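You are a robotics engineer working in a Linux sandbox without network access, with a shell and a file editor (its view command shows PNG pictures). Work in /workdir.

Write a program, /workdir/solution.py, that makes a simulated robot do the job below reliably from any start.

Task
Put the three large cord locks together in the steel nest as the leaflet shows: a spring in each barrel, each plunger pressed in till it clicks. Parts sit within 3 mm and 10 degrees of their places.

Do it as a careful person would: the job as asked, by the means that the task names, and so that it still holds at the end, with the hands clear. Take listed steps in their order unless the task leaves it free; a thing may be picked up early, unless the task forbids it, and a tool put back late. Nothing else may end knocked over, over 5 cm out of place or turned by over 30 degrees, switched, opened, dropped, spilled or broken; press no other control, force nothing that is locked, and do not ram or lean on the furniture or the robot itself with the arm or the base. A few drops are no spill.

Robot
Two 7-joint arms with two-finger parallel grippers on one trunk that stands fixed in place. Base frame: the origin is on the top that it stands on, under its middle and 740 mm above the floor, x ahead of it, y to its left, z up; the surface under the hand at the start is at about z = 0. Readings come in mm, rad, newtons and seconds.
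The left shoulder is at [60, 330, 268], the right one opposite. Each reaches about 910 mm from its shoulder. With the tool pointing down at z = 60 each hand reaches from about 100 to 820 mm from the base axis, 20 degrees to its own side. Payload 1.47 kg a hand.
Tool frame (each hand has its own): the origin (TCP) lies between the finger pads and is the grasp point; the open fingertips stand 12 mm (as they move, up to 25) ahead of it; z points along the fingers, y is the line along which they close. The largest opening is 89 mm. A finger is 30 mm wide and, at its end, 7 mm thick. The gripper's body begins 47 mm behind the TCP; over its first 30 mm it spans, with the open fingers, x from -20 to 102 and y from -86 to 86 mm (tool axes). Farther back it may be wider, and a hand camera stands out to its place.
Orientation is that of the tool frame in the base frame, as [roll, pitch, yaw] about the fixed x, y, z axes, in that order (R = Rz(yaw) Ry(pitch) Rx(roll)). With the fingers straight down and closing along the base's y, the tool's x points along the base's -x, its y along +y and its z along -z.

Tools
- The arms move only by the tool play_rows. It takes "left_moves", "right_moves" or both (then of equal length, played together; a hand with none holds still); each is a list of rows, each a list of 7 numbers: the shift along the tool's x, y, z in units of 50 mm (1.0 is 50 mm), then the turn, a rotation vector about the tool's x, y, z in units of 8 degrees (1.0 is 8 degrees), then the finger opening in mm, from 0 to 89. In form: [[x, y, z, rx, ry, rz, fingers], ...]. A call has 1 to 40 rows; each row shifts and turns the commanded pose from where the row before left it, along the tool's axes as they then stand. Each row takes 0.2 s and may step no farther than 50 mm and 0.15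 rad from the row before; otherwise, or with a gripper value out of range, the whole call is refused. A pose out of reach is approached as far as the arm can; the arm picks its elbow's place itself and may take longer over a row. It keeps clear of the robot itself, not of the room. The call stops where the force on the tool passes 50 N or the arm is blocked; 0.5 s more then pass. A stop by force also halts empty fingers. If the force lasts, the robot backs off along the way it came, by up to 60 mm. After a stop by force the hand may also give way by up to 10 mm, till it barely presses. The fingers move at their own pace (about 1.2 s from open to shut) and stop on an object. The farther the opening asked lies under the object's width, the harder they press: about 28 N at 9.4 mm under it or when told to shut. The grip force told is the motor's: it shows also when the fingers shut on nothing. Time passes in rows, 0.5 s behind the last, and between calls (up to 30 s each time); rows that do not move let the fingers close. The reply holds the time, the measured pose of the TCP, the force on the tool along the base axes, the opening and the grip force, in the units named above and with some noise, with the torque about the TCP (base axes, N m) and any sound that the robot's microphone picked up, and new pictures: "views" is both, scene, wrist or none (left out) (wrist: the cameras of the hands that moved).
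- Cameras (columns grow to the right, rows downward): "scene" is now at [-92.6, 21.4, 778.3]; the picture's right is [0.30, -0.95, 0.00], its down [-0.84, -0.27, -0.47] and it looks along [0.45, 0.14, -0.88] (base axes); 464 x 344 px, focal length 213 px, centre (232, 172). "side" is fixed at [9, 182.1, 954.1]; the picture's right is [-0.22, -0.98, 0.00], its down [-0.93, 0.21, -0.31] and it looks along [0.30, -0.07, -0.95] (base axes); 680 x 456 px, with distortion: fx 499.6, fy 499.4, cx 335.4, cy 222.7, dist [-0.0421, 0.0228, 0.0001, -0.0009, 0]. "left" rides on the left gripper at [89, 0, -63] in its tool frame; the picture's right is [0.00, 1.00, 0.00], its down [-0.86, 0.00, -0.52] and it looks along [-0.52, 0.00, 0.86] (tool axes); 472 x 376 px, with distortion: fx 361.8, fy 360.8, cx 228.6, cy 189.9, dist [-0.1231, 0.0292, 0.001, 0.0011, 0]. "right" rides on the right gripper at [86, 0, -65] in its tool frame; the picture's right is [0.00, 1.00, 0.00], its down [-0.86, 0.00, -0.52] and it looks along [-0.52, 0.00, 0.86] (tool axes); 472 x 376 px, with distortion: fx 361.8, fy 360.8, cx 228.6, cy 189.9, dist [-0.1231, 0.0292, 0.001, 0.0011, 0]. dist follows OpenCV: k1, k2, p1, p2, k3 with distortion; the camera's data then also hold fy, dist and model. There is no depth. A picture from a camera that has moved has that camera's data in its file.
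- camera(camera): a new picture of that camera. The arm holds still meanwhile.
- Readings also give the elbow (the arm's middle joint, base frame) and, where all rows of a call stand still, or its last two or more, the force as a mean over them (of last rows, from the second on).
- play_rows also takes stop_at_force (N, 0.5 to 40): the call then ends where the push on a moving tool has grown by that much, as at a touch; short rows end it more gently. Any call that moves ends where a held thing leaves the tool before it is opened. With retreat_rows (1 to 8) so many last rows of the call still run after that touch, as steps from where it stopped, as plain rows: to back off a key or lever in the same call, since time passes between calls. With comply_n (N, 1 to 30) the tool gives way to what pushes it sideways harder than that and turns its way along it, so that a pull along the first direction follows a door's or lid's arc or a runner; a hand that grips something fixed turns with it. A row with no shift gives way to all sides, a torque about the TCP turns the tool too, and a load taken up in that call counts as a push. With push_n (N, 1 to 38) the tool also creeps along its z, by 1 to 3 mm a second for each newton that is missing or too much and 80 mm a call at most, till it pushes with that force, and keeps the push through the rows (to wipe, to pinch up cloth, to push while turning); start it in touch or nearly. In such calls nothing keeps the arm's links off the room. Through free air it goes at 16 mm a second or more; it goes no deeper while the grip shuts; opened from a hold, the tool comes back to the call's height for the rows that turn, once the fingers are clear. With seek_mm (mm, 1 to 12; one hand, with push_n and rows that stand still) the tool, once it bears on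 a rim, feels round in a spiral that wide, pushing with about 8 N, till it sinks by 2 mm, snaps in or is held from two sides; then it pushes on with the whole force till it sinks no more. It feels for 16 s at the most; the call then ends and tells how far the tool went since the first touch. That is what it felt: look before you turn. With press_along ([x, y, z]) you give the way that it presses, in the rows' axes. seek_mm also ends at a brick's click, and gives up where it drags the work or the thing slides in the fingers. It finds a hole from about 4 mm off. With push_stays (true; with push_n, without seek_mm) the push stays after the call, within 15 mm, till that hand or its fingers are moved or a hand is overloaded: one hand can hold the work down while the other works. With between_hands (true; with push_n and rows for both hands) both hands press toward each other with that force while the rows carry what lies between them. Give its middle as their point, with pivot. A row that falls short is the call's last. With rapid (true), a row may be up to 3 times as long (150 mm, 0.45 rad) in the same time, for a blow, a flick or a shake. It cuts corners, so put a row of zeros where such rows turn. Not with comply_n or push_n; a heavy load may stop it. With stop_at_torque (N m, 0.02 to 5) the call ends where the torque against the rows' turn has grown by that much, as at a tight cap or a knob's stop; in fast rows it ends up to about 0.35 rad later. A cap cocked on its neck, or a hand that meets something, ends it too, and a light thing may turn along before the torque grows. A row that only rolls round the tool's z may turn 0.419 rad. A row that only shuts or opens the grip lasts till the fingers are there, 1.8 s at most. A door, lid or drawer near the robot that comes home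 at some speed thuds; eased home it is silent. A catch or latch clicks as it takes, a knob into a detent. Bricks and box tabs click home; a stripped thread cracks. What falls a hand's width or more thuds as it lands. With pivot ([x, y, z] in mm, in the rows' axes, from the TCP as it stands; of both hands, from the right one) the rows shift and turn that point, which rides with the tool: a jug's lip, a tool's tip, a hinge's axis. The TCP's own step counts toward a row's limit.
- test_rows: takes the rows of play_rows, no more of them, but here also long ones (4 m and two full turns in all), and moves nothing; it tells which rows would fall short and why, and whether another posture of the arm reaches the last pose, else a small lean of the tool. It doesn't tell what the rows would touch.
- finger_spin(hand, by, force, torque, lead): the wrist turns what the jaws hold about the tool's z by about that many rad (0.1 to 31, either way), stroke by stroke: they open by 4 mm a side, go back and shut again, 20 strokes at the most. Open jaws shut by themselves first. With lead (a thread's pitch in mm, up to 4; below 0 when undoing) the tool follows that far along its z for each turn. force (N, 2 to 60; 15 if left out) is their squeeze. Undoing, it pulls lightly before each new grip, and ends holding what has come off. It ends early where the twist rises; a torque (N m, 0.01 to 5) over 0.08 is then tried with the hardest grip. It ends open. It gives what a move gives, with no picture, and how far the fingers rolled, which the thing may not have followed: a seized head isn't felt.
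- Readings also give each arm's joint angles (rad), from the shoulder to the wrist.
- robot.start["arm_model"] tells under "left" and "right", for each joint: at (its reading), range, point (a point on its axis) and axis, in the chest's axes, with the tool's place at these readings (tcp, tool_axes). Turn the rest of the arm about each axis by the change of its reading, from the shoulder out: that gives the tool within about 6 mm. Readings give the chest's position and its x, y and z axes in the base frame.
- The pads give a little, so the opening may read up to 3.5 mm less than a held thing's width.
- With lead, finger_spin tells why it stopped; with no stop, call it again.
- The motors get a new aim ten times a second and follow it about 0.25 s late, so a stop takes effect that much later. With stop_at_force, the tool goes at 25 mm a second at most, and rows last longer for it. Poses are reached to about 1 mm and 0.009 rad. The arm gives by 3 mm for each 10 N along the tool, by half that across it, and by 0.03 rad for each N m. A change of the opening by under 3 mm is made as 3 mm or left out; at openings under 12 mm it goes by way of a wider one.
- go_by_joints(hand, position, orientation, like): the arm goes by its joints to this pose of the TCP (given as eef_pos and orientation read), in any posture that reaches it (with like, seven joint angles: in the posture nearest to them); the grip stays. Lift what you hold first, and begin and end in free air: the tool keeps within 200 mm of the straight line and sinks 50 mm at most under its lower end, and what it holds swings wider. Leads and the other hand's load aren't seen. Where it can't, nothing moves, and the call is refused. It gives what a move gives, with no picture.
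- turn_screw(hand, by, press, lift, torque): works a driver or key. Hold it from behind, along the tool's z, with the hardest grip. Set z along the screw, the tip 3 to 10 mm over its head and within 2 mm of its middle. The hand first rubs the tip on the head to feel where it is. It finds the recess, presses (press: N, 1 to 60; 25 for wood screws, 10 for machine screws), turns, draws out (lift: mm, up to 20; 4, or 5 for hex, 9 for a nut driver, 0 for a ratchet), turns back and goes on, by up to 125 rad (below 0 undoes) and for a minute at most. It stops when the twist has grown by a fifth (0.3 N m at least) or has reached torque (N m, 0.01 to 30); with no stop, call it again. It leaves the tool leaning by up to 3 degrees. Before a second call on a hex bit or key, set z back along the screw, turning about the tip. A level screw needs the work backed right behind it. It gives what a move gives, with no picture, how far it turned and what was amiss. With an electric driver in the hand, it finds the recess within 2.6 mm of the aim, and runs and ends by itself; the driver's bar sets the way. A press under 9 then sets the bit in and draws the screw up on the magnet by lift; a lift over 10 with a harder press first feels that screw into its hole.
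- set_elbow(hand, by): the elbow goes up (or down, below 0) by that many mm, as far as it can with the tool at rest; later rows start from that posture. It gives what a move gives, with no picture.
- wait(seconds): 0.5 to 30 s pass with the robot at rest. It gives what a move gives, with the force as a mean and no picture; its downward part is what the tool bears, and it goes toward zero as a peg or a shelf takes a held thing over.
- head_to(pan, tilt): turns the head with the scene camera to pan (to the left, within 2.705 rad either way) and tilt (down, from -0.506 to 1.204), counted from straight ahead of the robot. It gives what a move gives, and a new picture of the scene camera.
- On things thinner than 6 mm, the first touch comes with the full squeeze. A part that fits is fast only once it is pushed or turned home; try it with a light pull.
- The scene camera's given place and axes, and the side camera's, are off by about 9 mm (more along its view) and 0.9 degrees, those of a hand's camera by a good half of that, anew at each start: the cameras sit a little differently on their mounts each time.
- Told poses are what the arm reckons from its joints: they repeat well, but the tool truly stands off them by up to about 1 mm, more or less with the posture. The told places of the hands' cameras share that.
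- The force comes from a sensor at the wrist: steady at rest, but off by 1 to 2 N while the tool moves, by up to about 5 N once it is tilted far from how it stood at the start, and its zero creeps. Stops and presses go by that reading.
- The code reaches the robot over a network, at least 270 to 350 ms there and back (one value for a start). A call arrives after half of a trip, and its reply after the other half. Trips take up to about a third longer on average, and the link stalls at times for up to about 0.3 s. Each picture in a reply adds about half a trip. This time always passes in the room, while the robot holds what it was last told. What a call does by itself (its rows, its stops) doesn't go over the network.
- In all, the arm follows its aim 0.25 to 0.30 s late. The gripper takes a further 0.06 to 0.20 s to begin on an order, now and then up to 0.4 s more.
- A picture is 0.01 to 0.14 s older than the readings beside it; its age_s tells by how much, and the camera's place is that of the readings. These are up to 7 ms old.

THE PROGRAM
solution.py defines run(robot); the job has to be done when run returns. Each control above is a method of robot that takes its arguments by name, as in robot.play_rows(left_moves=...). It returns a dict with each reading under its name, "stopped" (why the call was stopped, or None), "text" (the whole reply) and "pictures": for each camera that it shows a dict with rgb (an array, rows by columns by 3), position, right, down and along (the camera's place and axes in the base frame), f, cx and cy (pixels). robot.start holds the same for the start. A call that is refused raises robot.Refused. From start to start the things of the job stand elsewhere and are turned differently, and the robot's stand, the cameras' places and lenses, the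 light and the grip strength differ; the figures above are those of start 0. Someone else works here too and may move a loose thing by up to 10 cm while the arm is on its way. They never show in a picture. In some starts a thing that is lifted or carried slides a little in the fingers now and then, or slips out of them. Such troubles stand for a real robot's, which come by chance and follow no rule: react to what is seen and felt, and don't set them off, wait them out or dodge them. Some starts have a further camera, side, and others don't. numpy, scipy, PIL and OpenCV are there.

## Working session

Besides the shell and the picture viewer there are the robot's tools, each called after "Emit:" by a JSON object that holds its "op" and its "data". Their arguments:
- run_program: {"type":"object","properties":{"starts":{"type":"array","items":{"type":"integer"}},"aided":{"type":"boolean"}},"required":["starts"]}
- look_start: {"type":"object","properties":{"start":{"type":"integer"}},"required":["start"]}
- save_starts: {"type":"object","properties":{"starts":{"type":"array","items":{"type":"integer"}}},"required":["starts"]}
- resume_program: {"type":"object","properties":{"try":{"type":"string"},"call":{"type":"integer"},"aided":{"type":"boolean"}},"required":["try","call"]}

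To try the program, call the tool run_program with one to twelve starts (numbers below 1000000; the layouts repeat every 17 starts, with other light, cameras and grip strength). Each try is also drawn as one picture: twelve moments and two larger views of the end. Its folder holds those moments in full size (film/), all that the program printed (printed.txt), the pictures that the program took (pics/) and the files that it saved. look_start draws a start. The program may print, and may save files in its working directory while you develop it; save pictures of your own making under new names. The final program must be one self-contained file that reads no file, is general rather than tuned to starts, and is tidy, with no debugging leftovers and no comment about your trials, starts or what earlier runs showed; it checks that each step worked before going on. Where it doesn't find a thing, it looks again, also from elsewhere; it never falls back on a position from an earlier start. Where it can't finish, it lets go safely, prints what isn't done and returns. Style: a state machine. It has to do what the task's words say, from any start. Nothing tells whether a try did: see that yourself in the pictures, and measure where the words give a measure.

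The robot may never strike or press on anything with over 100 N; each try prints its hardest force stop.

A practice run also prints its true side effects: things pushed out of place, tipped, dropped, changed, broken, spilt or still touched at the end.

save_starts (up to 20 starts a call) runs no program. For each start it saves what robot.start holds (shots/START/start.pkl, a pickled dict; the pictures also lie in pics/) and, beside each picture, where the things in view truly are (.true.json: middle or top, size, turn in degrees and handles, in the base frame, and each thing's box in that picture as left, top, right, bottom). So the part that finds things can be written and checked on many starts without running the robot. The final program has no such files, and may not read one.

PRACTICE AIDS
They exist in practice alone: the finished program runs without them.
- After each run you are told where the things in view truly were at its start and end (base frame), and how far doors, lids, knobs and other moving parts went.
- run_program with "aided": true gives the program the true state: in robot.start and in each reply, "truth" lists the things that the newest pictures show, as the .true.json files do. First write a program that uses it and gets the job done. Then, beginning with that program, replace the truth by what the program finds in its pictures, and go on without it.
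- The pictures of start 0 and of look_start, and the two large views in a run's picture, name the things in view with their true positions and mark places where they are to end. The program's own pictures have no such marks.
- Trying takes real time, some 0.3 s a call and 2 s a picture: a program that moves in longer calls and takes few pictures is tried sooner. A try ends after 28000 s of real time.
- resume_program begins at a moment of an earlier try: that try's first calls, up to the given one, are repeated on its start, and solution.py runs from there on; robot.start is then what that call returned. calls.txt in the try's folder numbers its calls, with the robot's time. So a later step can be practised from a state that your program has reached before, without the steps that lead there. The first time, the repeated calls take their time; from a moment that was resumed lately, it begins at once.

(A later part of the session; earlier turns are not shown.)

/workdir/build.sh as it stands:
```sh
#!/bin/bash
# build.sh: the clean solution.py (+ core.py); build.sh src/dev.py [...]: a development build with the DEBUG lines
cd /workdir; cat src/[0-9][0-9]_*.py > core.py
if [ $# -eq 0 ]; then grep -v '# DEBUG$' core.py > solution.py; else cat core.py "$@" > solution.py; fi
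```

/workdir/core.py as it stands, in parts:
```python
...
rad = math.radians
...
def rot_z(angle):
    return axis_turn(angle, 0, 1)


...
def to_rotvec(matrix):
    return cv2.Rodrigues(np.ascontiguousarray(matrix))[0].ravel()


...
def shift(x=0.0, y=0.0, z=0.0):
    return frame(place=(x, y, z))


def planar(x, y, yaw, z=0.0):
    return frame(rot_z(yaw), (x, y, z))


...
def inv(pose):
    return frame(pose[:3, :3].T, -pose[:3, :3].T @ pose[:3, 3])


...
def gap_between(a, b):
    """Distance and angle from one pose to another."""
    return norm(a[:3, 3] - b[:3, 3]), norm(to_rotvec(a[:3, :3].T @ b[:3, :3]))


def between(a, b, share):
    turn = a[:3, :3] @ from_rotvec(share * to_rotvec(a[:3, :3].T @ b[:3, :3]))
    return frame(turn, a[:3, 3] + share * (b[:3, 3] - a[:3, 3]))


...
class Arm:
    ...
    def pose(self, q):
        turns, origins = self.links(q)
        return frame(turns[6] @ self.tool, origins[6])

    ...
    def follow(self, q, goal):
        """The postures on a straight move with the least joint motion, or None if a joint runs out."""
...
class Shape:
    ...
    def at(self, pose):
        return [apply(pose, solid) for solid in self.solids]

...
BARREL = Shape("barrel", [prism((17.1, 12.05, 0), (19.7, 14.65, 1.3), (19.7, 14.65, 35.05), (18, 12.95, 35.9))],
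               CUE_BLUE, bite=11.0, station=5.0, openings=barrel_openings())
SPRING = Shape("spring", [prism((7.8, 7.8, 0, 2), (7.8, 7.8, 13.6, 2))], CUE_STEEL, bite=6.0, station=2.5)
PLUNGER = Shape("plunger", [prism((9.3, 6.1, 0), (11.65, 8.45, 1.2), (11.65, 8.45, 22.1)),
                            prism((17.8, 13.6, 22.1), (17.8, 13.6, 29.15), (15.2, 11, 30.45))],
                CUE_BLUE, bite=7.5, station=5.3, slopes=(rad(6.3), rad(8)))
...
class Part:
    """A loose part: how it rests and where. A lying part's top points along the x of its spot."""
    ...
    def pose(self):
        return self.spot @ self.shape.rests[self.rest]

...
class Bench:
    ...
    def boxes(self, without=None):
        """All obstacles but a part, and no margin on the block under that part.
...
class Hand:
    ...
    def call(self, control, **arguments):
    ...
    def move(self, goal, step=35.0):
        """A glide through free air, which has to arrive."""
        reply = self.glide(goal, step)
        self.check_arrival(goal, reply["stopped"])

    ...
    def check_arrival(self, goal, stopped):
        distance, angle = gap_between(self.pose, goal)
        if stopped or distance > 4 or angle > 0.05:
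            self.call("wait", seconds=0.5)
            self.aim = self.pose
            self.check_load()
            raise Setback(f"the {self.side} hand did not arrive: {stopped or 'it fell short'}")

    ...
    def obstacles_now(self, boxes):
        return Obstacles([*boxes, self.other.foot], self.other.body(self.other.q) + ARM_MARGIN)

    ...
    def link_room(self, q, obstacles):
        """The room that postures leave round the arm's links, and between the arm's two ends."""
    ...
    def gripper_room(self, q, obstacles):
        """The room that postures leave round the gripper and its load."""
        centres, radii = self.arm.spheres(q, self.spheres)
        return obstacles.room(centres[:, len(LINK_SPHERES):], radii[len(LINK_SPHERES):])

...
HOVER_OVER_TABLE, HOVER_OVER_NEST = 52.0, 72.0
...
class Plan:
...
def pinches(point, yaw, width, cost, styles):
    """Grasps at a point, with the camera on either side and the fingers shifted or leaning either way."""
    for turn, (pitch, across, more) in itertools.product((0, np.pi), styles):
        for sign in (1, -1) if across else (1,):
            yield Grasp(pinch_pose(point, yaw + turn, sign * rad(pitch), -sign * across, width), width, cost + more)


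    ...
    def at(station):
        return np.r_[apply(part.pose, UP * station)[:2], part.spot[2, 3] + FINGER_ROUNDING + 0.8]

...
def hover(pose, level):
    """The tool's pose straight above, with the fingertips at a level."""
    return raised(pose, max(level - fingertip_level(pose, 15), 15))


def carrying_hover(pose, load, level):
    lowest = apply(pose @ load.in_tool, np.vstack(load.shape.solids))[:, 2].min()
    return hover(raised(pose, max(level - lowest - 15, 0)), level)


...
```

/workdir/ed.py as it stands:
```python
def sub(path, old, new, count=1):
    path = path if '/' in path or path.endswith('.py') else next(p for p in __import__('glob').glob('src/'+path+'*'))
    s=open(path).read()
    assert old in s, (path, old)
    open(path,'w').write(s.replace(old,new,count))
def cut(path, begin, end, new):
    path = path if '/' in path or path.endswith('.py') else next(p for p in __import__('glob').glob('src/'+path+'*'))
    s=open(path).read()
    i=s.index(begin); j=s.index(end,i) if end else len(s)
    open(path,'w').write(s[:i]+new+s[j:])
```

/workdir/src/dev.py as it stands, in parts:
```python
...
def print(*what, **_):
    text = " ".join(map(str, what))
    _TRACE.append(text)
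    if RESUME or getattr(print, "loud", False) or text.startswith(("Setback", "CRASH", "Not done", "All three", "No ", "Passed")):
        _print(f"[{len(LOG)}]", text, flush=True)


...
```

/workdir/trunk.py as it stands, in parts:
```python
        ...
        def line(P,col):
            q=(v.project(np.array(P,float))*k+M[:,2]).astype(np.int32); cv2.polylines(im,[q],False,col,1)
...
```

Emit:
{"op": "resume_program", "data": {"try": "060_start412", "call": 218}}

```text
start 412: the program ran to its end; ended at 421 s after 4 calls; force stops 0; side effects: none; picture: runs/062_start412/film.png
truly, at the start (base frame, mm): large lock barrel middle [356.0, -184.0, 18.0], turned -87.0 degrees; large lock barrel middle [181.0, 124.0, 18.0], turned -179.0 degrees; large lock barrel middle [163.0, -186.0, 18.0], turned -164.0 degrees; large lock spring middle [308.0, -251.0, 7.0], turned -126.0 degrees; large lock plunger middle [208.0, -10.0, 6.0], turned -180.0 degrees; large lock plunger middle [201.0, -160.0, 6.0], turned 171.0 degrees; large lock plunger middle [191.0, -271.0, 6.0], turned -113.0 degrees; leaflet middle [494.0, -207.0, 133.0], turned -94.0 degrees; barrel rack middle [268.0, 15.0, 9.0], turned -90.0 degrees; plunger rack middle [268.0, -365.0, 9.0], turned -90.0 degrees
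truly, at the end (base frame, mm): large lock barrel middle [258.0, -175.0, 24.0], turned -90.0 degrees; large lock barrel middle [258.0, -217.0, 24.0], turned -90.0 degrees; large lock barrel middle [258.0, -133.0, 24.0], turned -90.0 degrees; large lock plunger middle [258.0, -133.0, 40.0], turned -91.0 degrees; large lock plunger middle [258.0, -175.0, 40.0], turned -88.0 degrees; large lock plunger middle [171.0, -205.0, 8.0], turned 135.0 degrees; plunger rack middle [268.0, -365.0, 9.0], turned -90.0 degrees; barrel rack middle [268.0, 15.0, 9.0], turned -90.0 degrees; leaflet middle [494.0, -207.0, 133.0], turned -94.0 degrees
ation: [-3.138, 0.002, -1.993]
right_force: [0.4, 0.3, -0.5]
right_mean force: [0.45, 0.14, -0.5]
right_ft_torque: [-0.04, 0.06, -0.02]
right_gripper_width: 0.0
right_grip_force: 21.8
right_joint angles: [-0.349, -0.368, 0.0, 1.669, 0.002, 1.836, 1.644]
right_elbow: [7.0, -311.0, 559.9]
left joints allow a turn about the tool's z of: [2.618, -4.887]
chest position: [-0.1, -0.0, 268.2]
chest axes: [[1.0, 0.0, 0.0], [0.0, 1.0, 0.0], [0.0, 0.0, 1.0]]
head pan, tilt: [-0.335, 1.04]
TEST every row is in reach
time_s: 418.9
left_eef_pos: [167.5, -206.9, 88.9]
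left_orientation: [-3.14, -0.349, -2.362]
left_force: [-0.9, 1.1, -0.8]
left_ft_torque: [-0.2, -0.1, 0.08]
left_gripper_width: 36.4
left_grip_force: 0.0
left_joint angles: [1.087, 0.361, 0.22, 2.075, 0.421, 0.585, -1.414]
left_elbow: [120.1, 191.0, 524.2]
right_eef_pos: [370.4, -442.6, 479.8]
right_orientation: [-3.138, 0.002, -1.993]
right_force: [0.4, 0.2, -0.6]
right_ft_torque: [-0.02, 0.06, -0.01]
right_gripper_width: 0.0
right_grip_force: 21.4
right_joint angles: [-0.349, -0.368, 0.0, 1.669, 0.002, 1.836, 1.644]
right_elbow: [7.0, -311.0, 559.9]
left joints allow a turn about the tool's z of: [2.618, -4.712]
chest position: [-0.1, -0.0, 268.2]
chest axes: [[1.0, 0.0, 0.0], [0.0, 1.0, 0.0], [0.0, 0.0, 1.0]]
head pan, tilt: [-0.335, 1.04]
TEST left hand would fall short: row 2, 3, 4, 5, 6 (row 2: the arm would meet the other arm; short by 10.0 mm and 0.0 rad; no clear posture reaches the last pose from here; it does with the tool turned by [-0.506, 0.017, 0.122] rad about the base axes)
time_s: 420.6
left_eef_pos: [167.4, -206.9, 96.3]
left_orientation: [-3.14, -0.349, -2.362]
left_force: [-0.8, 1.1, -0.7]
left_ft_torque: [-0.19, -0.1, 0.07]
left_gripper_width: 36.4
left_grip_force: 0.1
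left_joint angles: [1.086, 0.347, 0.22, 2.072, 0.417, 0.6, -1.405]
left_elbow: [119.0, 194.0, 525.9]
left hand out of reach, approached as far as the arm can: row 2 (row 2: the arm would meet the other arm; short by 10.0 mm and 0.0 rad)
right_eef_pos: [370.4, -442.6, 479.8]
right_orientation: [-3.138, 0.002, -1.993]
right_force: [0.4, 0.1, -0.5]
right_ft_torque: [-0.01, 0.07, -0.02]
right_gripper_width: 0.0
right_grip_force: 21.0
right_joint angles: [-0.349, -0.368, 0.0, 1.669, 0.002, 1.836, 1.644]
right_elbow: [7.0, -311.0, 559.9]
left joints allow a turn about the tool's z of: [0.0, -4.712]
chest position: [-0.1, -0.0, 268.2]
chest axes: [[1.0, 0.0, 0.0], [0.0, 1.0, 0.0], [0.0, 0.0, 1.0]]
head pan, tilt: [-0.335, 1.04]
```

```bash
cd /workdir && ./build.sh && md5sum solution.py && head -c 1800 runs/062_start412/printed.txt; echo; ls runs/060_start412/pics | tail -12; cat src/70_plan.py
```

```text
5c4405593e650f592630b85568514f75  solution.py
['stopped', 'text', 'time_s', 'left_eef_pos', 'left_orientation', 'left_force', 'left_mean force', 'left_ft_torque', 'left_gripper_width', 'left_grip_force', 'left_joint angles', 'left_elbow', 'right_eef_pos', 'right_orientation', 'right_force', 'right_mean force', 'right_ft_torque', 'right_gripper_width', 'right_grip_force', 'right_joint angles', 'right_elbow', "left joints allow a turn about the tool's z of", 'chest position', 'chest axes', 'head pan, tilt', 'pictures', 'arm_model']
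time_s: 416.4
left_eef_pos: [167.5, -207.6, 28.9]
left_orientation: [-3.14, -0.349, -2.362]
left_force: [-0.8, 1.1, -0.5]
left_mean force: [-0.77, 1.11, -0.54]
left_ft_torque: [-0.19, -0.1, 0.07]
left_gripper_width: 36.4
left_grip_force: 0.0
left_joint angles: [1.091, 0.497, 0.229, 2.075, 0.464, 0.452, -1.484]
left_elbow: [134.9, 160.9, 500.9]
right_eef_pos: [370.4, -442.6, 479.8]
right_orientation: [-3.138, 0.002, -1.993]
right_force: [0.4, 0.3, -0.5]
right_mean force: [0.45, 0.14, -0.5]
right_ft_torque: [-0.04, 0.06, -0.02]
right_gripper_width: 0.0
right_grip_force: 21.8
right_joint angles: [-0.349, -0.368, 0.0, 1.669, 0.002, 1.836, 1.644]
right_elbow: [7.0, -311.0, 559.9]
left joints allow a turn about the tool's z of: [2.618, -4.887]
chest position: [-0.1, -0.0, 268.2]
chest axes: [[1.0, 0.0, 0.0], [0.0, 1.0, 0.0], [0.0, 0.0, 1.0]]
head pan, tilt: [-0.335, 1.04]
TEST every row is in reach
time_s: 418.9
left_eef_pos: [167.5, -206.9, 88.9]
left_orientation: [-3.14, -0.349, -2.362]
left_force: [-0.9, 1.1, -0.8]
left_ft_torque: [-0.2, -0.1, 0.08]
left_gripper_width: 36.4
left_grip_force: 0.0
left_joint angles: [1.087, 0.361, 0.22, 2.075, 0.421, 0.585, -1.414]
left_elbow: [120.1, 191.0, 524.2]
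right_eef_pos: [370.4, -442.6, 479.8]
right_orientation: [-3.138, 0.002, -1.993]
right_force: [0.4
201_right.json
201_right.png
211_right.json
211_right.png
220_right.json
220_right.png
235_left.json
235_left.png
245_left.json
245_left.png
250_left.json
250_left.png
# ---------------------------------------------------------------- planning a part's way

HOVER_OVER_TABLE, HOVER_OVER_NEST = 52.0, 72.0
FINGER_CORNER, FINGER_ROUNDING = 12.0, 3.85    # where the fingertip's corners are, and their radius
OPEN_TO_LEAVE = 5.0

# Ways to vary a pinch: the tool's pitch in degrees, how far the part is from the fingertip's middle, and the cost.
LEVEL_PINCHES = ((0, 0, 0), (0, 4, 0.15), (0, 8, 0.4), (0, 9.5, 0.6), (0, 11, 0.9), (0, 12.5, 1.5), (0, 14, 3.0))
CORNER_PINCHES = ((20, 12, 0.9), (32, 12, 1.3), (45, 12, 2.0))
LEANING_PINCHES = ((15, 6, 0.5), (32, 9, 1.2), (30, 14, 2.5))
# Ways to push a part: the tool's heading from the stroke in degrees, the opening, where along the tool's y the pushing
# face lies, how far ahead of the tool's axis it is, its half width, and the cost.
SWEEP_STYLES = ((90, 0, 0, 7, 14, 0), (0, 0, 0, 15, 6, 1), (0, 28, 17.5, 15, 3, 1.5), (0, 28, -17.5, 15, 3, 1.5))
SWEEP = 26.0


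@dataclass
class Grasp:
    pose: np.ndarray
    width: float
    cost: float
    opening: float = 0.0
    entry: np.ndarray = None    # where the fingers come down, if need be a little beside the pose


@dataclass
class Target:
    """Where to let a part go: the poses to try, lowest first. On the table it is also known as a resting part."""
    poses: list
    cost: float = 0.0
    resting: Part = None

    def suits(self, load):
        """Whether the fingers would point down far enough, and close along a level line."""
        _, closing, pointing = (self.poses[0] @ inv(load.in_tool))[2, :3]
        return abs(closing) < 0.1 and pointing < -math.cos(rad(68 if self.resting else 57))

    def with_leaning(self):
        """This target, and for a lying part the same with either end raised, from where it lies down by itself."""
        yield self
        for end in (1, -1) if self.resting.lying else ():
            pivot = self.resting.spot @ shift(end * self.resting.shape.height / 2)
            lean = pivot @ frame(rot_y(end * rad(32))) @ inv(pivot)
            yield replace(self, poses=[lean @ self.poses[0]], cost=self.cost + 3)


@dataclass
class Plan:
    hand: Hand
    part: Part
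    grasp: Grasp
    target: Target
    cost: float


def pinch_pose(point, yaw, pitch, across, width):
    """The tool's pose with `point` just behind the fingertips, `across` from their middle."""
    turn = tool_turn(yaw, pitch)
    return frame(turn, point - turn @ [across, 0, tip_reach(width) - FINGER_ROUNDING])


def pinches(point, yaw, width, cost, styles):
    """Grasps at a point, with the camera on either side and the fingers shifted or leaning either way."""
    for turn, (pitch, across, more) in itertools.product((0, np.pi), styles):
        for sign in (1, -1) if across else (1,):
            yield Grasp(pinch_pose(point, yaw + turn, sign * rad(pitch), -sign * across, width), width, cost + more)


def standing_grasps(part):
    shape, heading = part.shape, yaw_of(part.spot)
    point = apply(part.spot, UP * (shape.height - shape.bite + FINGER_ROUNDING))
    length, width, _ = np.ptp(shape.solids[0 if part.rest == "inverted" else -1], axis=0)
    ways = [(yaw, width, 0) for yaw in range(0, 180, 15)] if shape is SPRING else [(0, width, 0), (90, length, 2)]
    for yaw, size, cost in ways:
        yield from pinches(point, heading + rad(yaw), size, cost, LEVEL_PINCHES + CORNER_PINCHES + LEANING_PINCHES)


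def lying_grasps(part):
    shape, heading = part.shape, yaw_of(part.spot)
    foot_width, width = (np.ptp(shape.solids[k], axis=0)[int(part.rest == "edge")] for k in (0, -1))

    def at(station):
        return np.r_[apply(part.pose, UP * station)[:2], part.spot[2, 3] + FINGER_ROUNDING + 0.8]

    # With a corner of the fingers at its top and the tool leaning far over, a part can be stood up in one go.
    for end in (0, 1) if shape is SPRING else (0,):
        point = at(shape.station if end else shape.height - shape.station)
        for turn, pitch, cost in ((0, 55, 0), (0, 63, 0.3), (0, 47, 0.3), (0, 40, 0.8), (1, -30, 2)):
            across = -math.copysign(FINGER_CORNER, pitch)
            yield Grasp(pinch_pose(point, heading + (turn + end) * np.pi, rad(pitch), across, width), width, cost)
    styles = LEVEL_PINCHES + CORNER_PINCHES
    yield from pinches(at(shape.height * (0.86 if shape is PLUNGER else 0.5)), heading, width, 0, styles)
    yield from pinches(at(shape.height / 2), heading + np.pi / 2, shape.height, 1.2, styles)
    for grasp in pinches(at(5), heading, foot_width, 1.0, LEVEL_PINCHES):
        if apply(inv(part.pose), grasp.pose[:3, 3])[2] < 0:
            yield grasp


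def rising_beside(part, boxes):
    return [box for box in boxes if box.corners[:, 2].max() > part.spot[2, 3] + 1]


def roomy_grasps(part, boxes):
    """The grasps that keep the fingers, open and shut, off what stands round a part; tight ones cost more.

    Hard by a wall the fingers come down beside their place and slide in, which may ease a light thing back a hair.
    """
    boxes = rising_beside(part, boxes)
    walls, firm = Obstacles(boxes), Obstacles([box.with_margin(-2) if box.light else box for box in boxes])
    for grasp in lying_grasps(part) if part.lying else standing_grasps(part):
        if tool_room(grasp.pose, finger_spheres(round(grasp.width, 1)), firm) < -0.3:
            continue
        options, sideways = [], unit(np.cross(grasp.pose[:3, 1], UP))
        for play, aside, cost in ((9.0, 0, 0.0), (5.5, 0, 0.5), (9.0, 4, 1.8), (9.0, -4, 1.8)):
            spheres, entry = tool_spheres(grasp.width + play), shift(*aside * sideways) @ grasp.pose
            room = tool_room(entry, spheres, walls)
            if room >= 0 and (not aside or tool_room(grasp.pose, spheres, firm) >= 0):
                cost += grasp.cost + max(2.5 - room, 0)
                options.append(replace(grasp, cost=cost, opening=grasp.width + play, entry=entry))
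                if room > 2:
                    break
        if options:
            yield min(options, key=lambda option: option.cost)


def sweeps(part, boxes):
    """Ways for the fingers to push a part along what hems it in: the cost, the opening and poses along the stroke."""
    boxes = rising_beside(part, boxes)
    walls, nearest = Obstacles(boxes), min(boxes, key=lambda box: Obstacles([box]).room(part.middle[None], 0))
    stations = np.linspace(-part.shape.height / 2 - 6, SWEEP, 6)
    for heading in yaw_of(nearest.pose) + np.radians([0, 90, 180, 270]):
        line = planar(*part.middle[:2], heading, part.spot[2, 3] + 1.8)
        room = walls.room(apply(line, corners(np.linspace(0, SWEEP + 10, 8), [0], [2]))[:, None], 0)
        if room.min() < min(room[0], 10) - 1:
            continue
        for (turn, opening, finger, front, half, cost), flip in itertools.product(SWEEP_STYLES, (0, 180)):
            tool = frame(tool_turn(rad(turn + flip))) @ shift(0, -finger, -tip_reach(opening))
            for aside in range(-half, half + 1):
                poses = [line @ shift(x - front, aside) @ tool for x in stations]
                gap = min(tool_room(pose, tool_spheres(opening), walls) for pose in poses)
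                if gap >= 0:
                    yield cost + abs(aside) / half + max(1.5 - gap, 0) - 0.05 * min(room[-1], 20), opening, poses


def nest_targets(bench, part, pocket, grasp):
    """Where a part so grasped may be let go in a pocket."""
    if part.shape is not SPRING:
        levels = np.arange(3) * 3 + (POCKET_FLOOR if part.shape is BARREL else MOUTH - 14)
        return [Target([bench.pocket(pocket, z) @ planar(0, 0, yaw) for z in levels]) for yaw in (0, np.pi)]
    # A spring is the same all round and from both ends; the fingers best close across the bore's narrow way.
    in_tool = inv(grasp.pose) @ part.pose
    stand = np.eye(4) if in_tool[2, 2] < 0 else frame(rot_x(np.pi), UP * SPRING.height)
    closing = inv(in_tool @ inv(stand))[:2, 1]
    across = np.pi / 2 - math.atan2(closing[1], closing[0])
    return [Target([bench.pocket(pocket, MOUTH - depth) @ planar(0, 0, across + yaw) @ stand for depth in (6, 4.5, 3)],
                   2.0 * math.sin(yaw) ** 2) for yaw in np.radians(np.arange(0, 360, 30))]


def fingertip_level(pose, opening):
    return apply(pose, corners((-15, 15), [0], [tip_reach(opening)]))[:, 2].min()


def hover(pose, level):
    """The tool's pose straight above, with the fingertips at a level."""
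    return raised(pose, max(level - fingertip_level(pose, 15), 15))


def carrying_hover(pose, load, level):
    lowest = apply(pose @ load.in_tool, np.vstack(load.shape.solids))[:, 2].min()
    return hover(raised(pose, max(level - lowest - 15, 0)), level)


def hover_over(part, grasp):
    return hover(grasp.entry, part.spot[2, 3] + HOVER_OVER_TABLE)


def no_bias(_hand, _grasp):
    return 0.0


class Planner:
    """Finds hands, grasps and places that are within reach and clear of everything."""

    def __init__(self, bench, hands):
        self.bench, self.hands = bench, hands
        self.chance, self.doubt = np.random.default_rng(1), 0.0

    def whim(self):
        """A chance cost, which grows with the setbacks so that a failed choice is not made over and over."""
        return self.doubt * self.chance.random()

    @staticmethod
    def descent(hand, pose, above, opening, obstacles, load=None):
        """The posture to hover in, and its cost, if the tool can come straight down from there to a pose."""
        fingers = tool_spheres(opening)
        if pose[2, 2] > -0.25 or any(tool_room(raised(pose, lift), fingers, obstacles) < 0 for lift in (0, 7, 15, 28)):
            return None, np.inf
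        if tool_room(above, tool_spheres(opening, load), obstacles) < 3:
            return None, np.inf
        return hand.posture_for([above, pose], obstacles)

    def landing(self, hand, load, target, obstacles):
        """The lowest of a target's poses that the hand can bring its load to, the posture above it and the cost."""
        fingers = np.vstack([finger_spheres(load.width), tool_spheres(load.width + OPEN_TO_LEAVE)])
        for rank, release in enumerate(target.poses):
            pose = release @ inv(load.in_tool)
            if target.resting:
                pose = raised(pose, max(0.5 - tool_room(pose, fingers, Obstacles([TABLE])), 0))
            if tool_room(pose, fingers, obstacles) >= 0:
                above = carrying_hover(pose, load, HOVER_OVER_TABLE if target.resting else HOVER_OVER_NEST)
                q, cost = self.descent(hand, pose, above, load.width + OPEN_TO_LEAVE, obstacles, load)
                drop, tilt = (pose @ load.in_tool)[2, 3] - release[2, 3], math.acos(np.clip(-pose[2, 2], -1, 1))
                cost += 0.5 * drop if target.resting else 9 * max(tilt - rad(40), 0)
                return release, q, cost + target.cost + 0.4 * rank
        return None, None, np.inf

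    def best(self, part, targets, hands, lifted, bias=no_bias):
        """The cheapest plan that takes a part to one of `targets(grasp)`, or None."""
        boxes, best = self.bench.boxes(without=lifted), None
        worlds = {hand: hand.obstacles(boxes) for hand in hands}
        options = [(grasp.cost + bias(hand, grasp) + self.whim(), hand, grasp)
                   for grasp in roomy_grasps(part, boxes) for hand in hands]
        for base, hand, grasp in sorted(options, key=lambda option: option[0]):
            if best and base + 0.6 > best.cost:
                break
            load, obstacles = Load(part.shape, inv(grasp.pose) @ part.pose, grasp.width), worlds[hand]
            suitable = [target for target in targets(grasp) if target.suits(load)]
            if not suitable:
                continue
            base += self.descent(hand, grasp.entry, hover_over(part, grasp), grasp.opening, obstacles)[1]
            for target in sorted(suitable, key=lambda target: target.cost):
                if base + target.cost + 0.3 < (best.cost if best else np.inf):
                    cost = base + self.landing(hand, load, target, obstacles)[2]
                    if cost < (best.cost if best else np.inf):
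                        best = Plan(hand, part, grasp, target, cost)
        return best

    def direct(self, part, pocket, hands, lifted, bias=no_bias):
        return self.best(part, lambda grasp: nest_targets(self.bench, part, pocket, grasp), hands, lifted, bias)

    def free_spots(self, lifted):
        """Places on the table with room all round, the handiest first."""
        obstacles = Obstacles([box for box in self.bench.boxes(without=lifted) if box is not TABLE])
        spots = grid(self.bench.nest, 300, 30, 10).reshape(-1, 3)
        spots = spots[self.bench.on_table(spots, 120)]
        gaps = obstacles.room(spots[:, None], np.zeros(1))
        cost = norm(spots - self.bench.nest[:3, 3]) - 2.5 * np.minimum(gaps, 70) + 2 * np.maximum(260 - norm(spots), 0)
        chosen = []
        for spot in spots[np.argsort(cost)][gaps[np.argsort(cost)] > 35]:
            if all(norm(spot - other) > 70 for other in chosen):
                chosen.append(spot)
        return chosen[:6]

    def table_targets(self, shape, spot):
        rests = {BARREL: ["upright", "flat", "edge"], SPRING: ["upright", "flat"], PLUNGER: ["flat", "edge"]}[shape]
        for rest, yaw in itertools.product(rests, np.radians(np.arange(0, 360, 45))):
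            resting = Part(shape, rest, planar(*spot[:2], yaw_of(self.bench.nest) + yaw))
            yield Target([resting.pose], 0.0, resting)

    def staged(self, part, pocket, bias):
        """A plan that sets a part down on the table so that it can go from there into the nest, or None."""
        if not self.best(part, lambda grasp: [Target([raised(part.pose, 60)], 0, part)], self.hands, part):
            return None
        for spot in self.free_spots(part):
            targets = []
            for target in self.table_targets(part.shape, spot):
                onward = self.direct(target.resting, pocket, self.hands, part)
                if onward:
                    targets += replace(target, cost=onward.cost).with_leaning()
            plan = self.best(part, lambda grasp: targets, self.hands, part, bias)
            if plan:
                return plan
        return None

    def put_aside(self, hand):
        """A target on the table for what a hand holds, or None."""
        obstacles = hand.obstacles(self.bench.boxes())
        for spot in self.free_spots(None):
            options = [(self.landing(hand, hand.load, target, obstacles)[2], target)
                       for target in self.table_targets(hand.load.shape, spot) if target.suits(hand.load)]
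            cost, target = min(options, key=lambda option: option[0], default=(np.inf, None))
            if np.isfinite(cost):
                return target
        return None

    def sweep(self, part):
        """The hand, its posture over the start, the opening and the poses of a stroke that frees a part, or None."""
        boxes = self.bench.boxes(without=part)
        worlds = {hand: hand.obstacles(boxes) for hand in self.hands}
        strokes = sweeps(part, boxes + [hand.foot for hand in self.hands])
        for _, opening, poses in sorted(strokes, key=lambda stroke: stroke[0] + self.whim()):
            for hand, obstacles in worlds.items():
                q, _ = self.descent(hand, poses[0], hover(poses[0], HOVER_OVER_NEST), opening, obstacles)
                if q is not None and hand.can_glide(q, [poses[0], poses[-1]], obstacles):
                    return hand, q, opening, poses
        return None

    def plan(self, parts, pocket, bias):
        """A plan for one of the parts: straight into the nest if that is handy, or else by way of the table."""
        best = None
        for part in parts:
            plan = self.direct(part, pocket, self.hands, part, bias)
            best = plan if plan and not (best and best.cost < plan.cost) else best
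            if best and best.cost < 2.5 + self.doubt:
                break
        if best and best.cost < 4.5 + self.doubt:
            return best
        for part in parts:
            staged = self.staged(part, pocket, bias)
            if staged and not (best and best.cost < staged.cost + 2):
                return staged
        return best
```

```bash
cd /workdir && cat src/25_shapes.py; sed -n 1,175p runs/060_start386/calls.txt | awk '{printf "%s:%s ", $1, substr($4,1,4)}'; echo; ls runs/060_start386/pics | grep png | head -50 | tr '\n' ' '
```

```text
# ---------------------------------------------------------------- the parts and the obstacles

NEST_LENGTH, NEST_WIDTH, NEST_TOP = 169.3, 43.7, 20.0
POCKET_PITCH, POCKET_FLOOR = 42.0, 6.0
RACK_TOP = 18.0
LEAFLET_WIDTH, LEAFLET_HEIGHT, LEAFLET_DEPTH, LEAFLET_LEAN = 420.0, 265.0, 193.0, rad(30)

# Weights on red, green and blue that make a thing brighter than what lies round it.
CUE_STEEL = (-0.5, 0.0, 1.0)
CUE_BLUE = (-0.7, -0.3, 0.6)
CUE_DARK = (-0.5, -0.5, 0.0)
CUE_HOLLOW = (0.0, -0.5, -0.5)


class Box:
    """An obstacle, with the margin to keep from it. A light one gives way to a nudge."""

    def __init__(self, pose, xs, ys, zs, margin, light=False):
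        self.corners = apply(pose, corners(xs, ys, zs))
        self.pose = frame(pose[:3, :3], self.corners.mean(0))
        self.half, self.margin, self.light = np.ptp([xs, ys, zs], axis=1) / 2, margin, light

    def with_margin(self, margin):
        return Box(self.pose, *np.c_[-self.half, self.half], margin)

    def spans(self, point, border=0.0):
        """Whether a point lies over or under the box."""
        return (np.abs(apply(inv(self.pose), point)[:2]) < self.half[:2] - border).all()

    def grown(self, by):
        return apply(self.pose, corners(*np.c_[-self.half - by, self.half + by]))


def centred(size):
    return -size / 2, size / 2


class Obstacles:
    def __init__(self, boxes, spheres=np.zeros((0, 4))):
        backs = [inv(box.pose) for box in boxes] + [shift(*-sphere[:3]) for sphere in spheres]
        self.backs = np.vstack([back[:3] for back in backs])
        self.halves = np.vstack([[box.half for box in boxes], np.zeros((len(spheres), 3))]).ravel()
        self.margins = np.r_[[box.margin for box in boxes], spheres[:, 3]]

    def room(self, centres, radii):
        """The least gap between a set of spheres and the obstacles, margins taken off."""
        outside = np.maximum(np.abs(centres @ self.backs[:, :3].T + self.backs[:, 3]) - self.halves, 0) ** 2
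        gaps = np.sqrt(outside[..., 0::3] + outside[..., 1::3] + outside[..., 2::3]) - self.margins
        return (gaps.min(-1) - radii).min(-1)


class Shape:
    """A kind of part. Its frame has the foot at the origin, z up as assembled and x along the oval's length."""

    def __init__(self, name, solids, cue, bite, station, slopes=(0, 0), openings=()):
        self.name, self.solids, self.cue, self.openings = name, solids, cue, openings
        self.bite = bite          # how far the fingers reach down a standing part
        self.station = station    # how far from its top a lying part is pinched
        points = np.vstack(solids)
        self.length, self.width, self.height = np.ptp(points, axis=0)
        turns = {"upright": np.eye(3), "inverted": rot_x(np.pi),
                 "flat": rot_y(np.pi / 2 - slopes[0]) @ rot_z(np.pi / 2), "edge": rot_y(np.pi / 2 - slopes[1])}
        self.rests = {}
        for rest, turn in turns.items():
            middle = turn @ UP * self.height / 2
            self.rests[rest] = frame(turn, (-middle[0], -middle[1], -(points @ turn.T)[:, 2].min()))

    def at(self, pose):
        return [apply(pose, solid) for solid in self.solids]

    def box(self, pose, margin=1.0):
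        return Box(pose, centred(self.length), centred(self.width), (0, self.height), margin)


def barrel_openings():
    """The mouth, the two slots and the four cord holes: each one's rim and the way it faces."""
    slot = corners([9.75], (-1.5, 1.5), (20, 30))
    x, z, _ = oval(7.3, 7.3, 0, 2).T
    holes = [np.c_[x, 7.32 * (1 - np.abs(x / 9.85) ** 2.5) ** 0.4, z + level] for level in (18, 28)]
    sides = [(slot, np.array([1, 0, 0]))] + [(hole, np.array([0, 1, 0])) for hole in holes]
    return [(oval(12.8, 9.2, 34.9), UP)] + sides + [(rim * [-1, -1, 1], -facing) for rim, facing in sides]


BARREL = Shape("barrel", [prism((17.1, 12.05, 0), (19.7, 14.65, 1.3), (19.7, 14.65, 35.05), (18, 12.95, 35.9))],
               CUE_BLUE, bite=11.0, station=5.0, openings=barrel_openings())
SPRING = Shape("spring", [prism((7.8, 7.8, 0, 2), (7.8, 7.8, 13.6, 2))], CUE_STEEL, bite=6.0, station=2.5)
PLUNGER = Shape("plunger", [prism((9.3, 6.1, 0), (11.65, 8.45, 1.2), (11.65, 8.45, 22.1)),
                            prism((17.8, 13.6, 22.1), (17.8, 13.6, 29.15), (15.2, 11, 30.45))],
                CUE_BLUE, bite=7.5, station=5.3, slopes=(rad(6.3), rad(8)))
LEAFLET_ORDER = (BARREL, SPRING, PLUNGER)
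MOUTH = POCKET_FLOOR + BARREL.height
BORE_FLOOR = POCKET_FLOOR + 4.7
SEATS = {BARREL: POCKET_FLOOR, SPRING: BORE_FLOOR, PLUNGER: BORE_FLOOR + SPRING.height}    # where each foot rests


@dataclass(eq=False)
class Part:
    """A loose part: how it rests and where. A lying part's top points along the x of its spot."""
    shape: Shape
    rest: str
    spot: np.ndarray
    seen_from: float = math.inf

    @property
    def pose(self):
        return self.spot @ self.shape.rests[self.rest]

    @property
    def solids(self):
        return self.shape.at(self.pose)

    @property
    def middle(self):
        return apply(self.pose, UP * self.shape.height / 2)

    @property
    def lying(self):
        return self.rest in ("flat", "edge")

    def __str__(self):
        return f"{self.shape.name} ({self.rest}) at ({self.spot[0, 3]:.0f}, {self.spot[1, 3]:.0f})"


TRUNK = [Box(np.eye(4), centred(104), centred(104), (0, 90), 5), Box(np.eye(4), (-115, 80), centred(56), (85, 112), 4),
         Box(np.eye(4), (-130, 22), centred(56), (112, 900), 15)]
ARM_FOOT = [prism((136, 136, 0, 2), (136, 136, 14, 2)), prism((110, 110, 0, 2), (110, 110, 230, 2))]
TABLE = Box(np.eye(4), centred(4000), centred(4000), (-500, 0), 0)
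POCKET_RIM = oval(24.2, 17.7, 0)
NEST_RIM = oblong(NEST_LENGTH, NEST_WIDTH, NEST_TOP, 3.2)


def leaflet_panels(pose):
    """The strip along the folded card's front foot, on whose middle the pose lies, and the rest of its two sides."""
    back_lean = math.atan2(LEAFLET_DEPTH - LEAFLET_HEIGHT * math.tan(LEAFLET_LEAN), LEAFLET_HEIGHT)
    front, back = pose @ frame(rot_x(-LEAFLET_LEAN)), pose @ frame(rot_x(back_lean), (0, LEAFLET_DEPTH, 0))
    wide = centred(LEAFLET_WIDTH)
    return [Box(front, wide, (0, 1), (0, 40), 1, light=True),
            Box(front, wide, (0, 1), (40, LEAFLET_HEIGHT / math.cos(LEAFLET_LEAN)), 6),
            Box(back, wide, (0, 1), (0, LEAFLET_HEIGHT / math.cos(back_lean)), 6)]


1:play 2:go_b 3:go_b 4:go_b 5:came 6:go_b 7:came 8:go_b 9:came 10:go_b 11:came 12:go_b 13:play 14:came 15:go_b 16:go_b 17:go_b 18:go_b 19:came 20:go_b 21:play 22:came 23:go_b 24:play 25:came 26:play 27:play 28:play 29:play 30:go_b 31:came 32:play 33:play 34:play 35:play 36:play 37:came 38:go_b 39:play 40:came 41:play 42:play 43:play 44:play 45:go_b 46:came 47:play 48:play 49:play 50:play 51:play 52:came 53:go_b 54:go_b 55:go_b 56:play 57:came 58:play 59:play 60:play 61:play 62:go_b 63:wait 64:play 65:go_b 66:play 67:came 68:go_b 69:play 70:came 71:play 72:play 73:play 74:play 75:play 76:play 77:play 78:go_b 79:play 80:came 81:go_b 82:play 83:came 84:play 85:play 86:play 87:play 88:play 89:play 90:play 91:go_b 92:play 93:came 94:go_b 95:play 96:came 97:play 98:play 99:play 100:play 101:play 102:play 103:play 104:go_b 105:play 106:came 107:go_b 108:play 109:came 110:play 111:play 112:play 113:play 114:play 115:play 116:go_b 117:go_b 118:came 119:play 120:play 121:play 122:play 123:play 124:play 125:play 126:play 127:play 128:play 129:play 130:play 131:play 132:play 133:play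 134:play 135:play 136:play 137:play 138:play 139:play 140:play 141:play 142:play 143:play 144:play 145:play 146:play 147:play 148:play 149:play 150:play 151:play 152:play 153:play 154:play 155:play 156:play 157:play 158:play 159:play 160:play 161:play 162:play 163:play 164:play 165:play 166:play 167:came 168:play 169:play 170:play 171:play 172:play 173:play 174:play 175:play 
000_left.png 000_right.png 000_scene.png 000_side.png 006_left.png 009_left.png 011_left.png 014_left.png 017_left.png 024_right.png 028_right.png 032_right.png 040_right.png 047_right.png 051_right.png 059_right.png 066_right.png 073_left.png 085_left.png 089_left.png 101_left.png 105_left.png 117_left.png 120_left.png 132_left.png 135_left.png 145_left.png 199_left.png 250_left.png 263_right.png 267_right.png 270_right.png 272_right.png 274_right.png 282_right.png 294_right.png 307_right.png 311_right.png 314_right.png 324_right.png 330_right.png 334_right.png 340_right.png 348_right.png 352_right.png 358_right.png 367_right.png 370_right.png 373_right.png 382_right.png 
```

```bash
cd /workdir && python - <<'E'
import cv2,numpy as np
fs=[('412',n) for n in ('220_right','235_left','245_left','250_left')]+[('386',n) for n in ('066_right','073_left','085_left','089_left','101_left','105_left','117_left','120_left','132_left','135_left','145_left','199_left')]
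ims=[]
for s,n in fs:
    im=cv2.imread(f'runs/060_start{s}/pics/{n}.png'); cv2.putText(im,s+':'+n,(3,15),0,0.5,(0,0,255),1); ims.append(im)
cv2.imwrite('v/m.png',np.vstack([np.hstack(ims[i:i+4]) for i in range(0,16,4)]))
E
```

```text
(no output)
```

View /workdir/v/m.png

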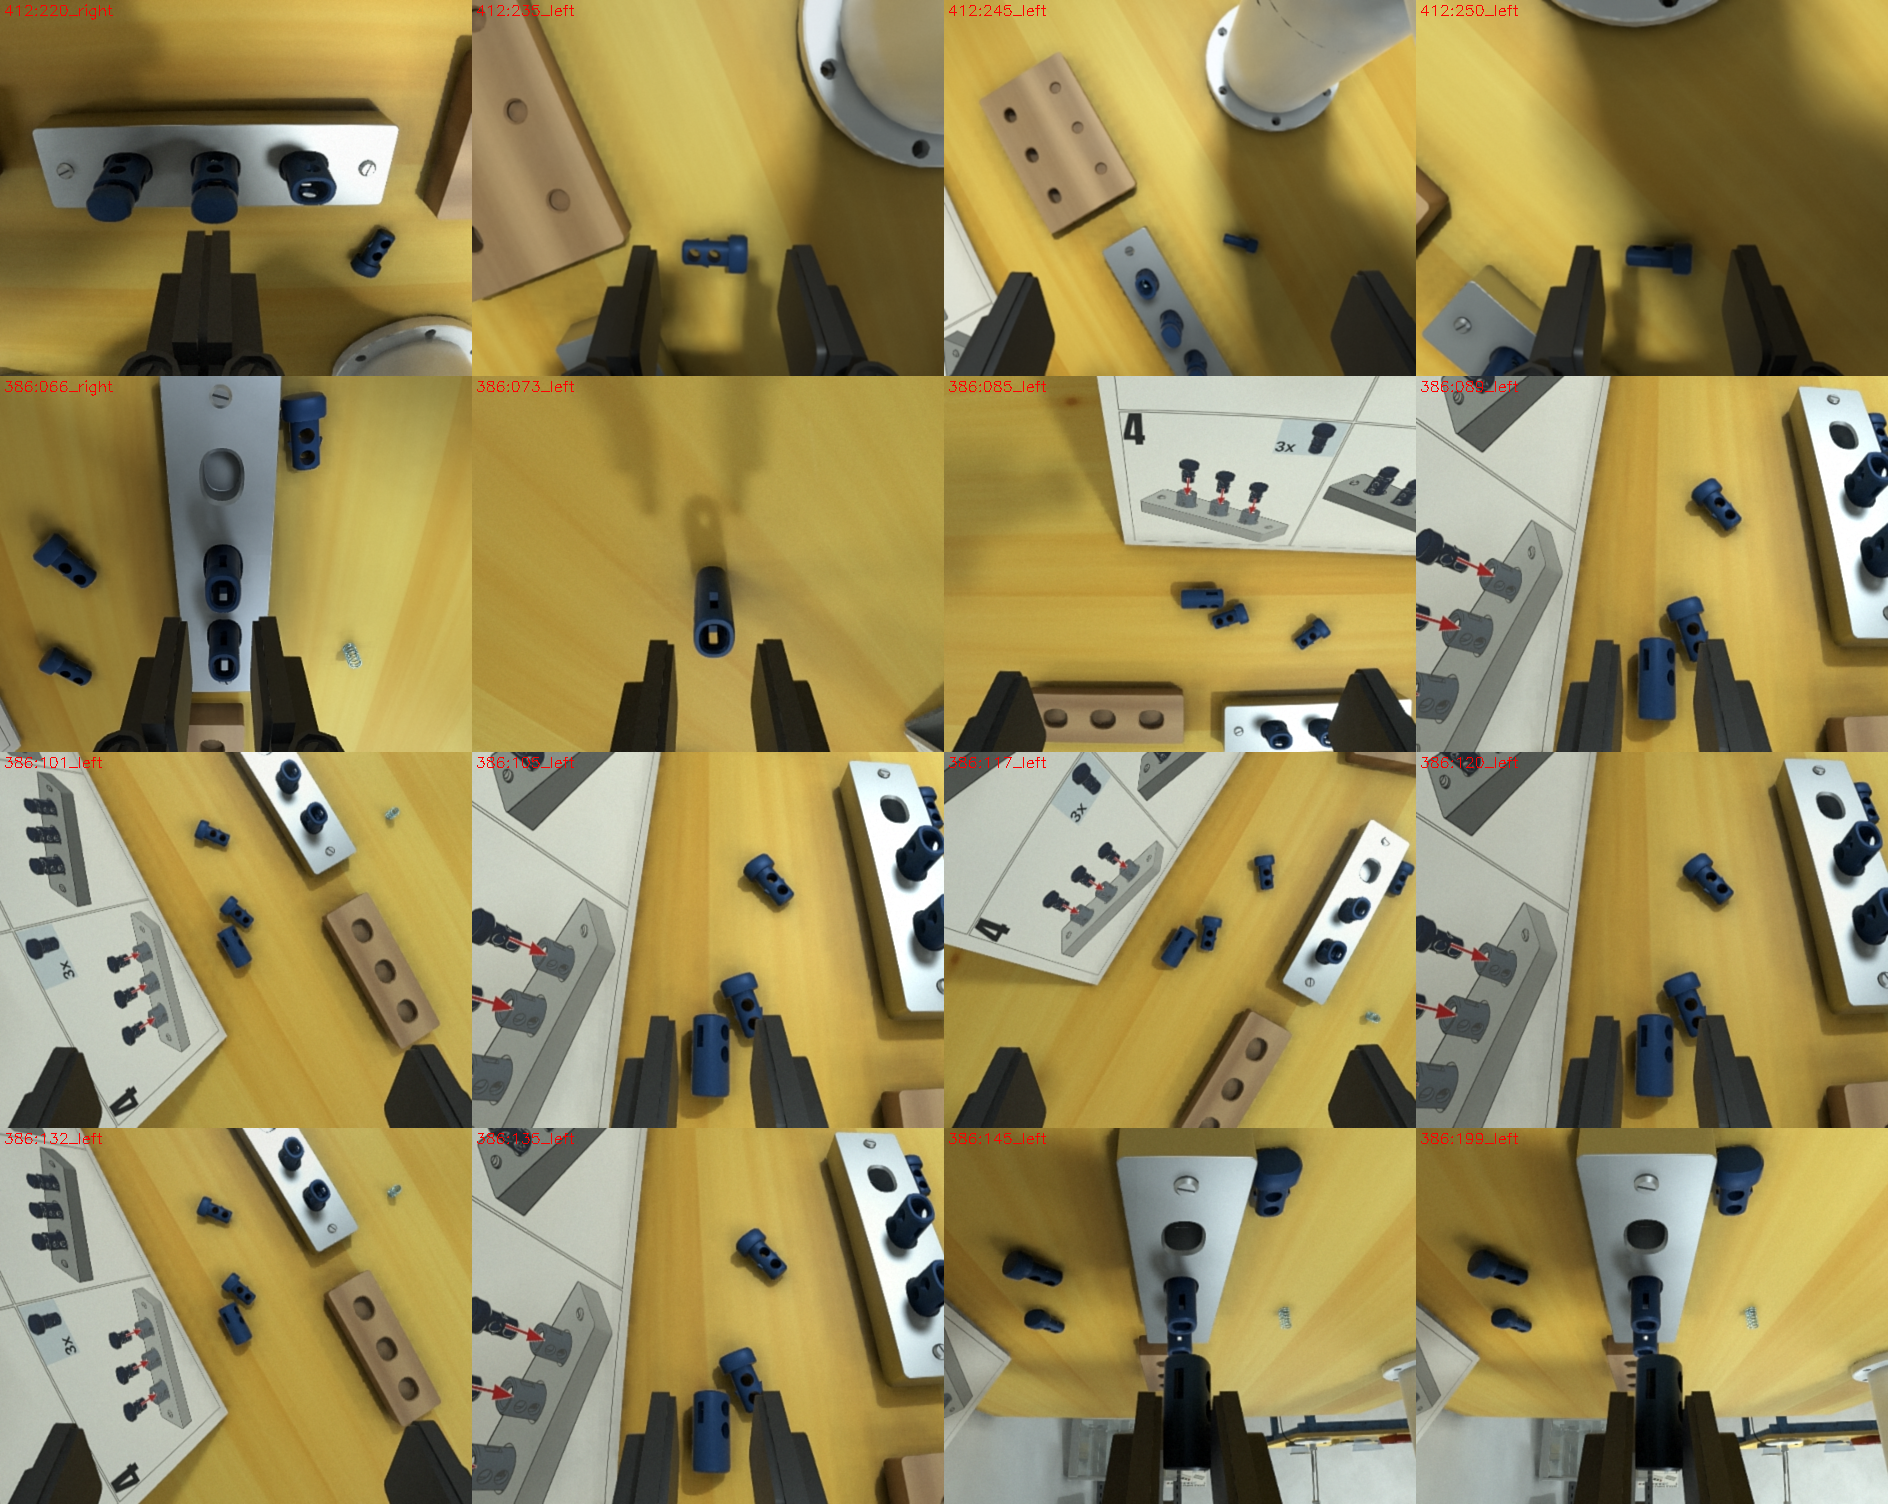

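```bash
cd /workdir && python - <<'E'
from ed import sub
sub('60','''    def glide(self, goal, step=35.0, **options):
        """Move the tool along a straight line, `step` mm a row; gives the reply."""
        start = self.aim
        distance, angle = gap_between(start, goal)
        count = max(1, math.ceil(max(distance / step, angle / 0.12)))
        poses = [between(start, goal, k / count) for k in range(count + 1)]
        moves = [inv(a) @ b for a, b in zip(poses, poses[1:])]
        rows = [np.r_[move[:3, 3] / 50, to_rotvec(move[:3, :3]) / rad(8), self.grip].tolist() for move in moves]
        for first in range(0, count, 40):
            reply = self.call("play_rows", **{self.side + "_moves": rows[first:first + 40]}, **options)
            self.aim = poses[min(first + 40, count)]
            if reply["stopped"]:
                share = (self.pose - start)[:3, 3] @ (goal - start)[:3, 3] / max(distance, 1e-3) ** 2
''','''    def rows_to(self, goal, step):
        """The rows, of at most `step` mm each, that lead the tool along a straight line."""
        distance, angle = gap_between(self.aim, goal)
        count = max(1, math.ceil(max(distance / step, angle / 0.12)))
        poses = [between(self.aim, goal, k / count) for k in range(count + 1)]
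        moves = [inv(a) @ b for a, b in zip(poses, poses[1:])]
        return [np.r_[move[:3, 3] / 50, to_rotvec(move[:3, :3]) / rad(8), self.grip].tolist() for move in moves]

    def would_arrive(self, goal):
        """Ask the robot whether it would glide all the way to a pose."""
        return "fall short" not in self.call("test_rows", **{self.side + "_moves": self.rows_to(goal, 10)})["text"]

    def glide(self, goal, step=35.0, **options):
        """Move the tool along a straight line, `step` mm a row; gives the reply."""
        start, rows, distance = self.aim, self.rows_to(goal, step), gap_between(self.aim, goal)[0]
        for first in range(0, len(rows), 40):
            reply = self.call("play_rows", **{self.side + "_moves": rows[first:first + 40]}, **options)
            self.aim = between(start, goal, min((first + 40) / len(rows), 1))
            if reply["stopped"]:
                share = (self.pose - start)[:3, 3] @ (goal - start)[:3, 3] / max(distance, 1e-3) ** 2
''')
sub('60','''    def feel(self, goal, force, step):''','''    def rise(self, goal, boxes):
        """Lift the tool to a pose, or beside it where the robot will not go straight up; else as far as it does go."""
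        stopped = self.glide(goal, 10)["stopped"]
        if stopped or gap_between(self.pose, goal)[0] < 4:
            self.check_arrival(goal, stopped)
            return
        self.aim, obstacles, ways = self.pose, self.obstacles_now(boxes), []
        for reach, heading in itertools.product((35, 70), np.radians(np.arange(0, 360, 45))):
            beside = shift(*reach * rot_z(heading)[:2, 0]) @ goal
            path = self.arm.follow(self.q, beside)
            if path is not None:
                room = np.array([self.gripper_room(path, obstacles), self.link_room(path, obstacles)])
                if (room >= np.minimum(room[:, :1], 0)).all():
                    ways.append((room[:, -1].min(), beside))
        for _, beside in sorted(ways, key=lambda way: -way[0]):
            if self.would_arrive(beside):
                self.move(beside, 10)
                return

    def feel(self, goal, force, step):''')
sub('80','''            hand.move(hover(hand.aim, HOVER_OVER_NEST), 10)
            return self.look_round
        hand.move(carrying_hover(hand.aim, hand.load, HOVER_OVER_NEST), 10)
''','''            hand.rise(hover(hand.aim, HOVER_OVER_NEST), self.bench.boxes())
            return self.look_round
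        hand.rise(carrying_hover(hand.aim, hand.load, HOVER_OVER_NEST), self.bench.boxes())
''')
sub('80','''            self.active.move(hover(self.active.aim, HOVER_OVER_NEST), 10)
''','''            self.active.rise(hover(self.active.aim, HOVER_OVER_NEST), self.bench.boxes())
''')
sub('70','''    yield from pinches(at(shape.height / 2), heading + np.pi / 2, shape.height, 1.2, styles)
''','''    span = np.ptp(np.vstack(part.solids) @ part.spot[:3, 0])
    yield from pinches(at(shape.height / 2), heading + np.pi / 2, span, 1.2, styles)
''')
E
grep -n "def between" -A8 src/10_geom.py; ./build.sh; python lint.py 120; python - <<'E'
from core import *
for sh in (BARREL,SPRING,PLUNGER):
    for r in ('flat','edge'):
        p=Part(sh,r,planar(10,20,0.7)); print(sh.name,r,np.ptp(np.vstack(p.solids)@p.spot[:3,0]))
E
grep -n "^==" runs/061_start412/trace.txt | tail -14; cp bak/solution_ctx13.py solution.py
```

```text
80:def between(a, b, share):
81-    turn = a[:3, :3] @ from_rotvec(share * to_rotvec(a[:3, :3].T @ b[:3, :3]))
82-    return frame(turn, a[:3, 3] + share * (b[:3, 3] - a[:3, 3]))
83-
84-
85-def tool_turn(yaw, pitch=0.0):
86-    """Fingers down. Yaw is the heading from the camera to the fingers; pitch raises the camera's side."""
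87-    return rot_z(yaw) @ rot_y(pitch) @ np.diag([-1.0, 1.0, -1.0])
88-
unused local no_bias _hand
unused local no_bias _grasp
unused def __str__
unused local change_of_hands _grasp
undefined set() 2483 lines
barrel flat 35.900000000000006
barrel edge 35.900000000000006
spring flat 13.600000000000003
spring edge 13.600000000000003
plunger flat 31.20433945343866
plunger edge 31.85853317994162
98:== leave_in_place call 181 t=348
99:== press call 184 t=352
106:== approach call 195 t=369 left plunger (flat) at (191, -271) cost 5.4/2.1 tilt 20 STAGED pocket 2
107:== take call 200 t=380
109:== carry call 206 t=393
110:== set_down call 210 t=398
112:== approach call 215 t=408 right plunger (flat) at (168, -204) cost 3.0/0.0 tilt 55 pocket 2
113:== take call 221 t=421
115:== carry call 227 t=434
118:== insert call 232 t=441
120:== leave_in_place call 234 t=448
121:== press call 237 t=452
127:== put_away call 247 t=467
128:== withdraw call 247 t=467
```

```bash
cd /workdir && cat > hook412.py <<'E'

RESUME = ("061_start412", 215)


def HOOK(job):
    job.hands[0].readings.update(job.robot.start)
    for hand in job.hands:
        hand.aim, hand.grip = hand.pose, 0.0
    job.active = job.hands[0]
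    print("opening", job.active.opening, job.active.pose[:3, 3])
    job.lost = np.array([170.0, -204, 8])
    return "recover"
E
./build.sh src/dev.py hook412.py; cp solution.py /tmp/sol412.py
```

```text
(no output)
```

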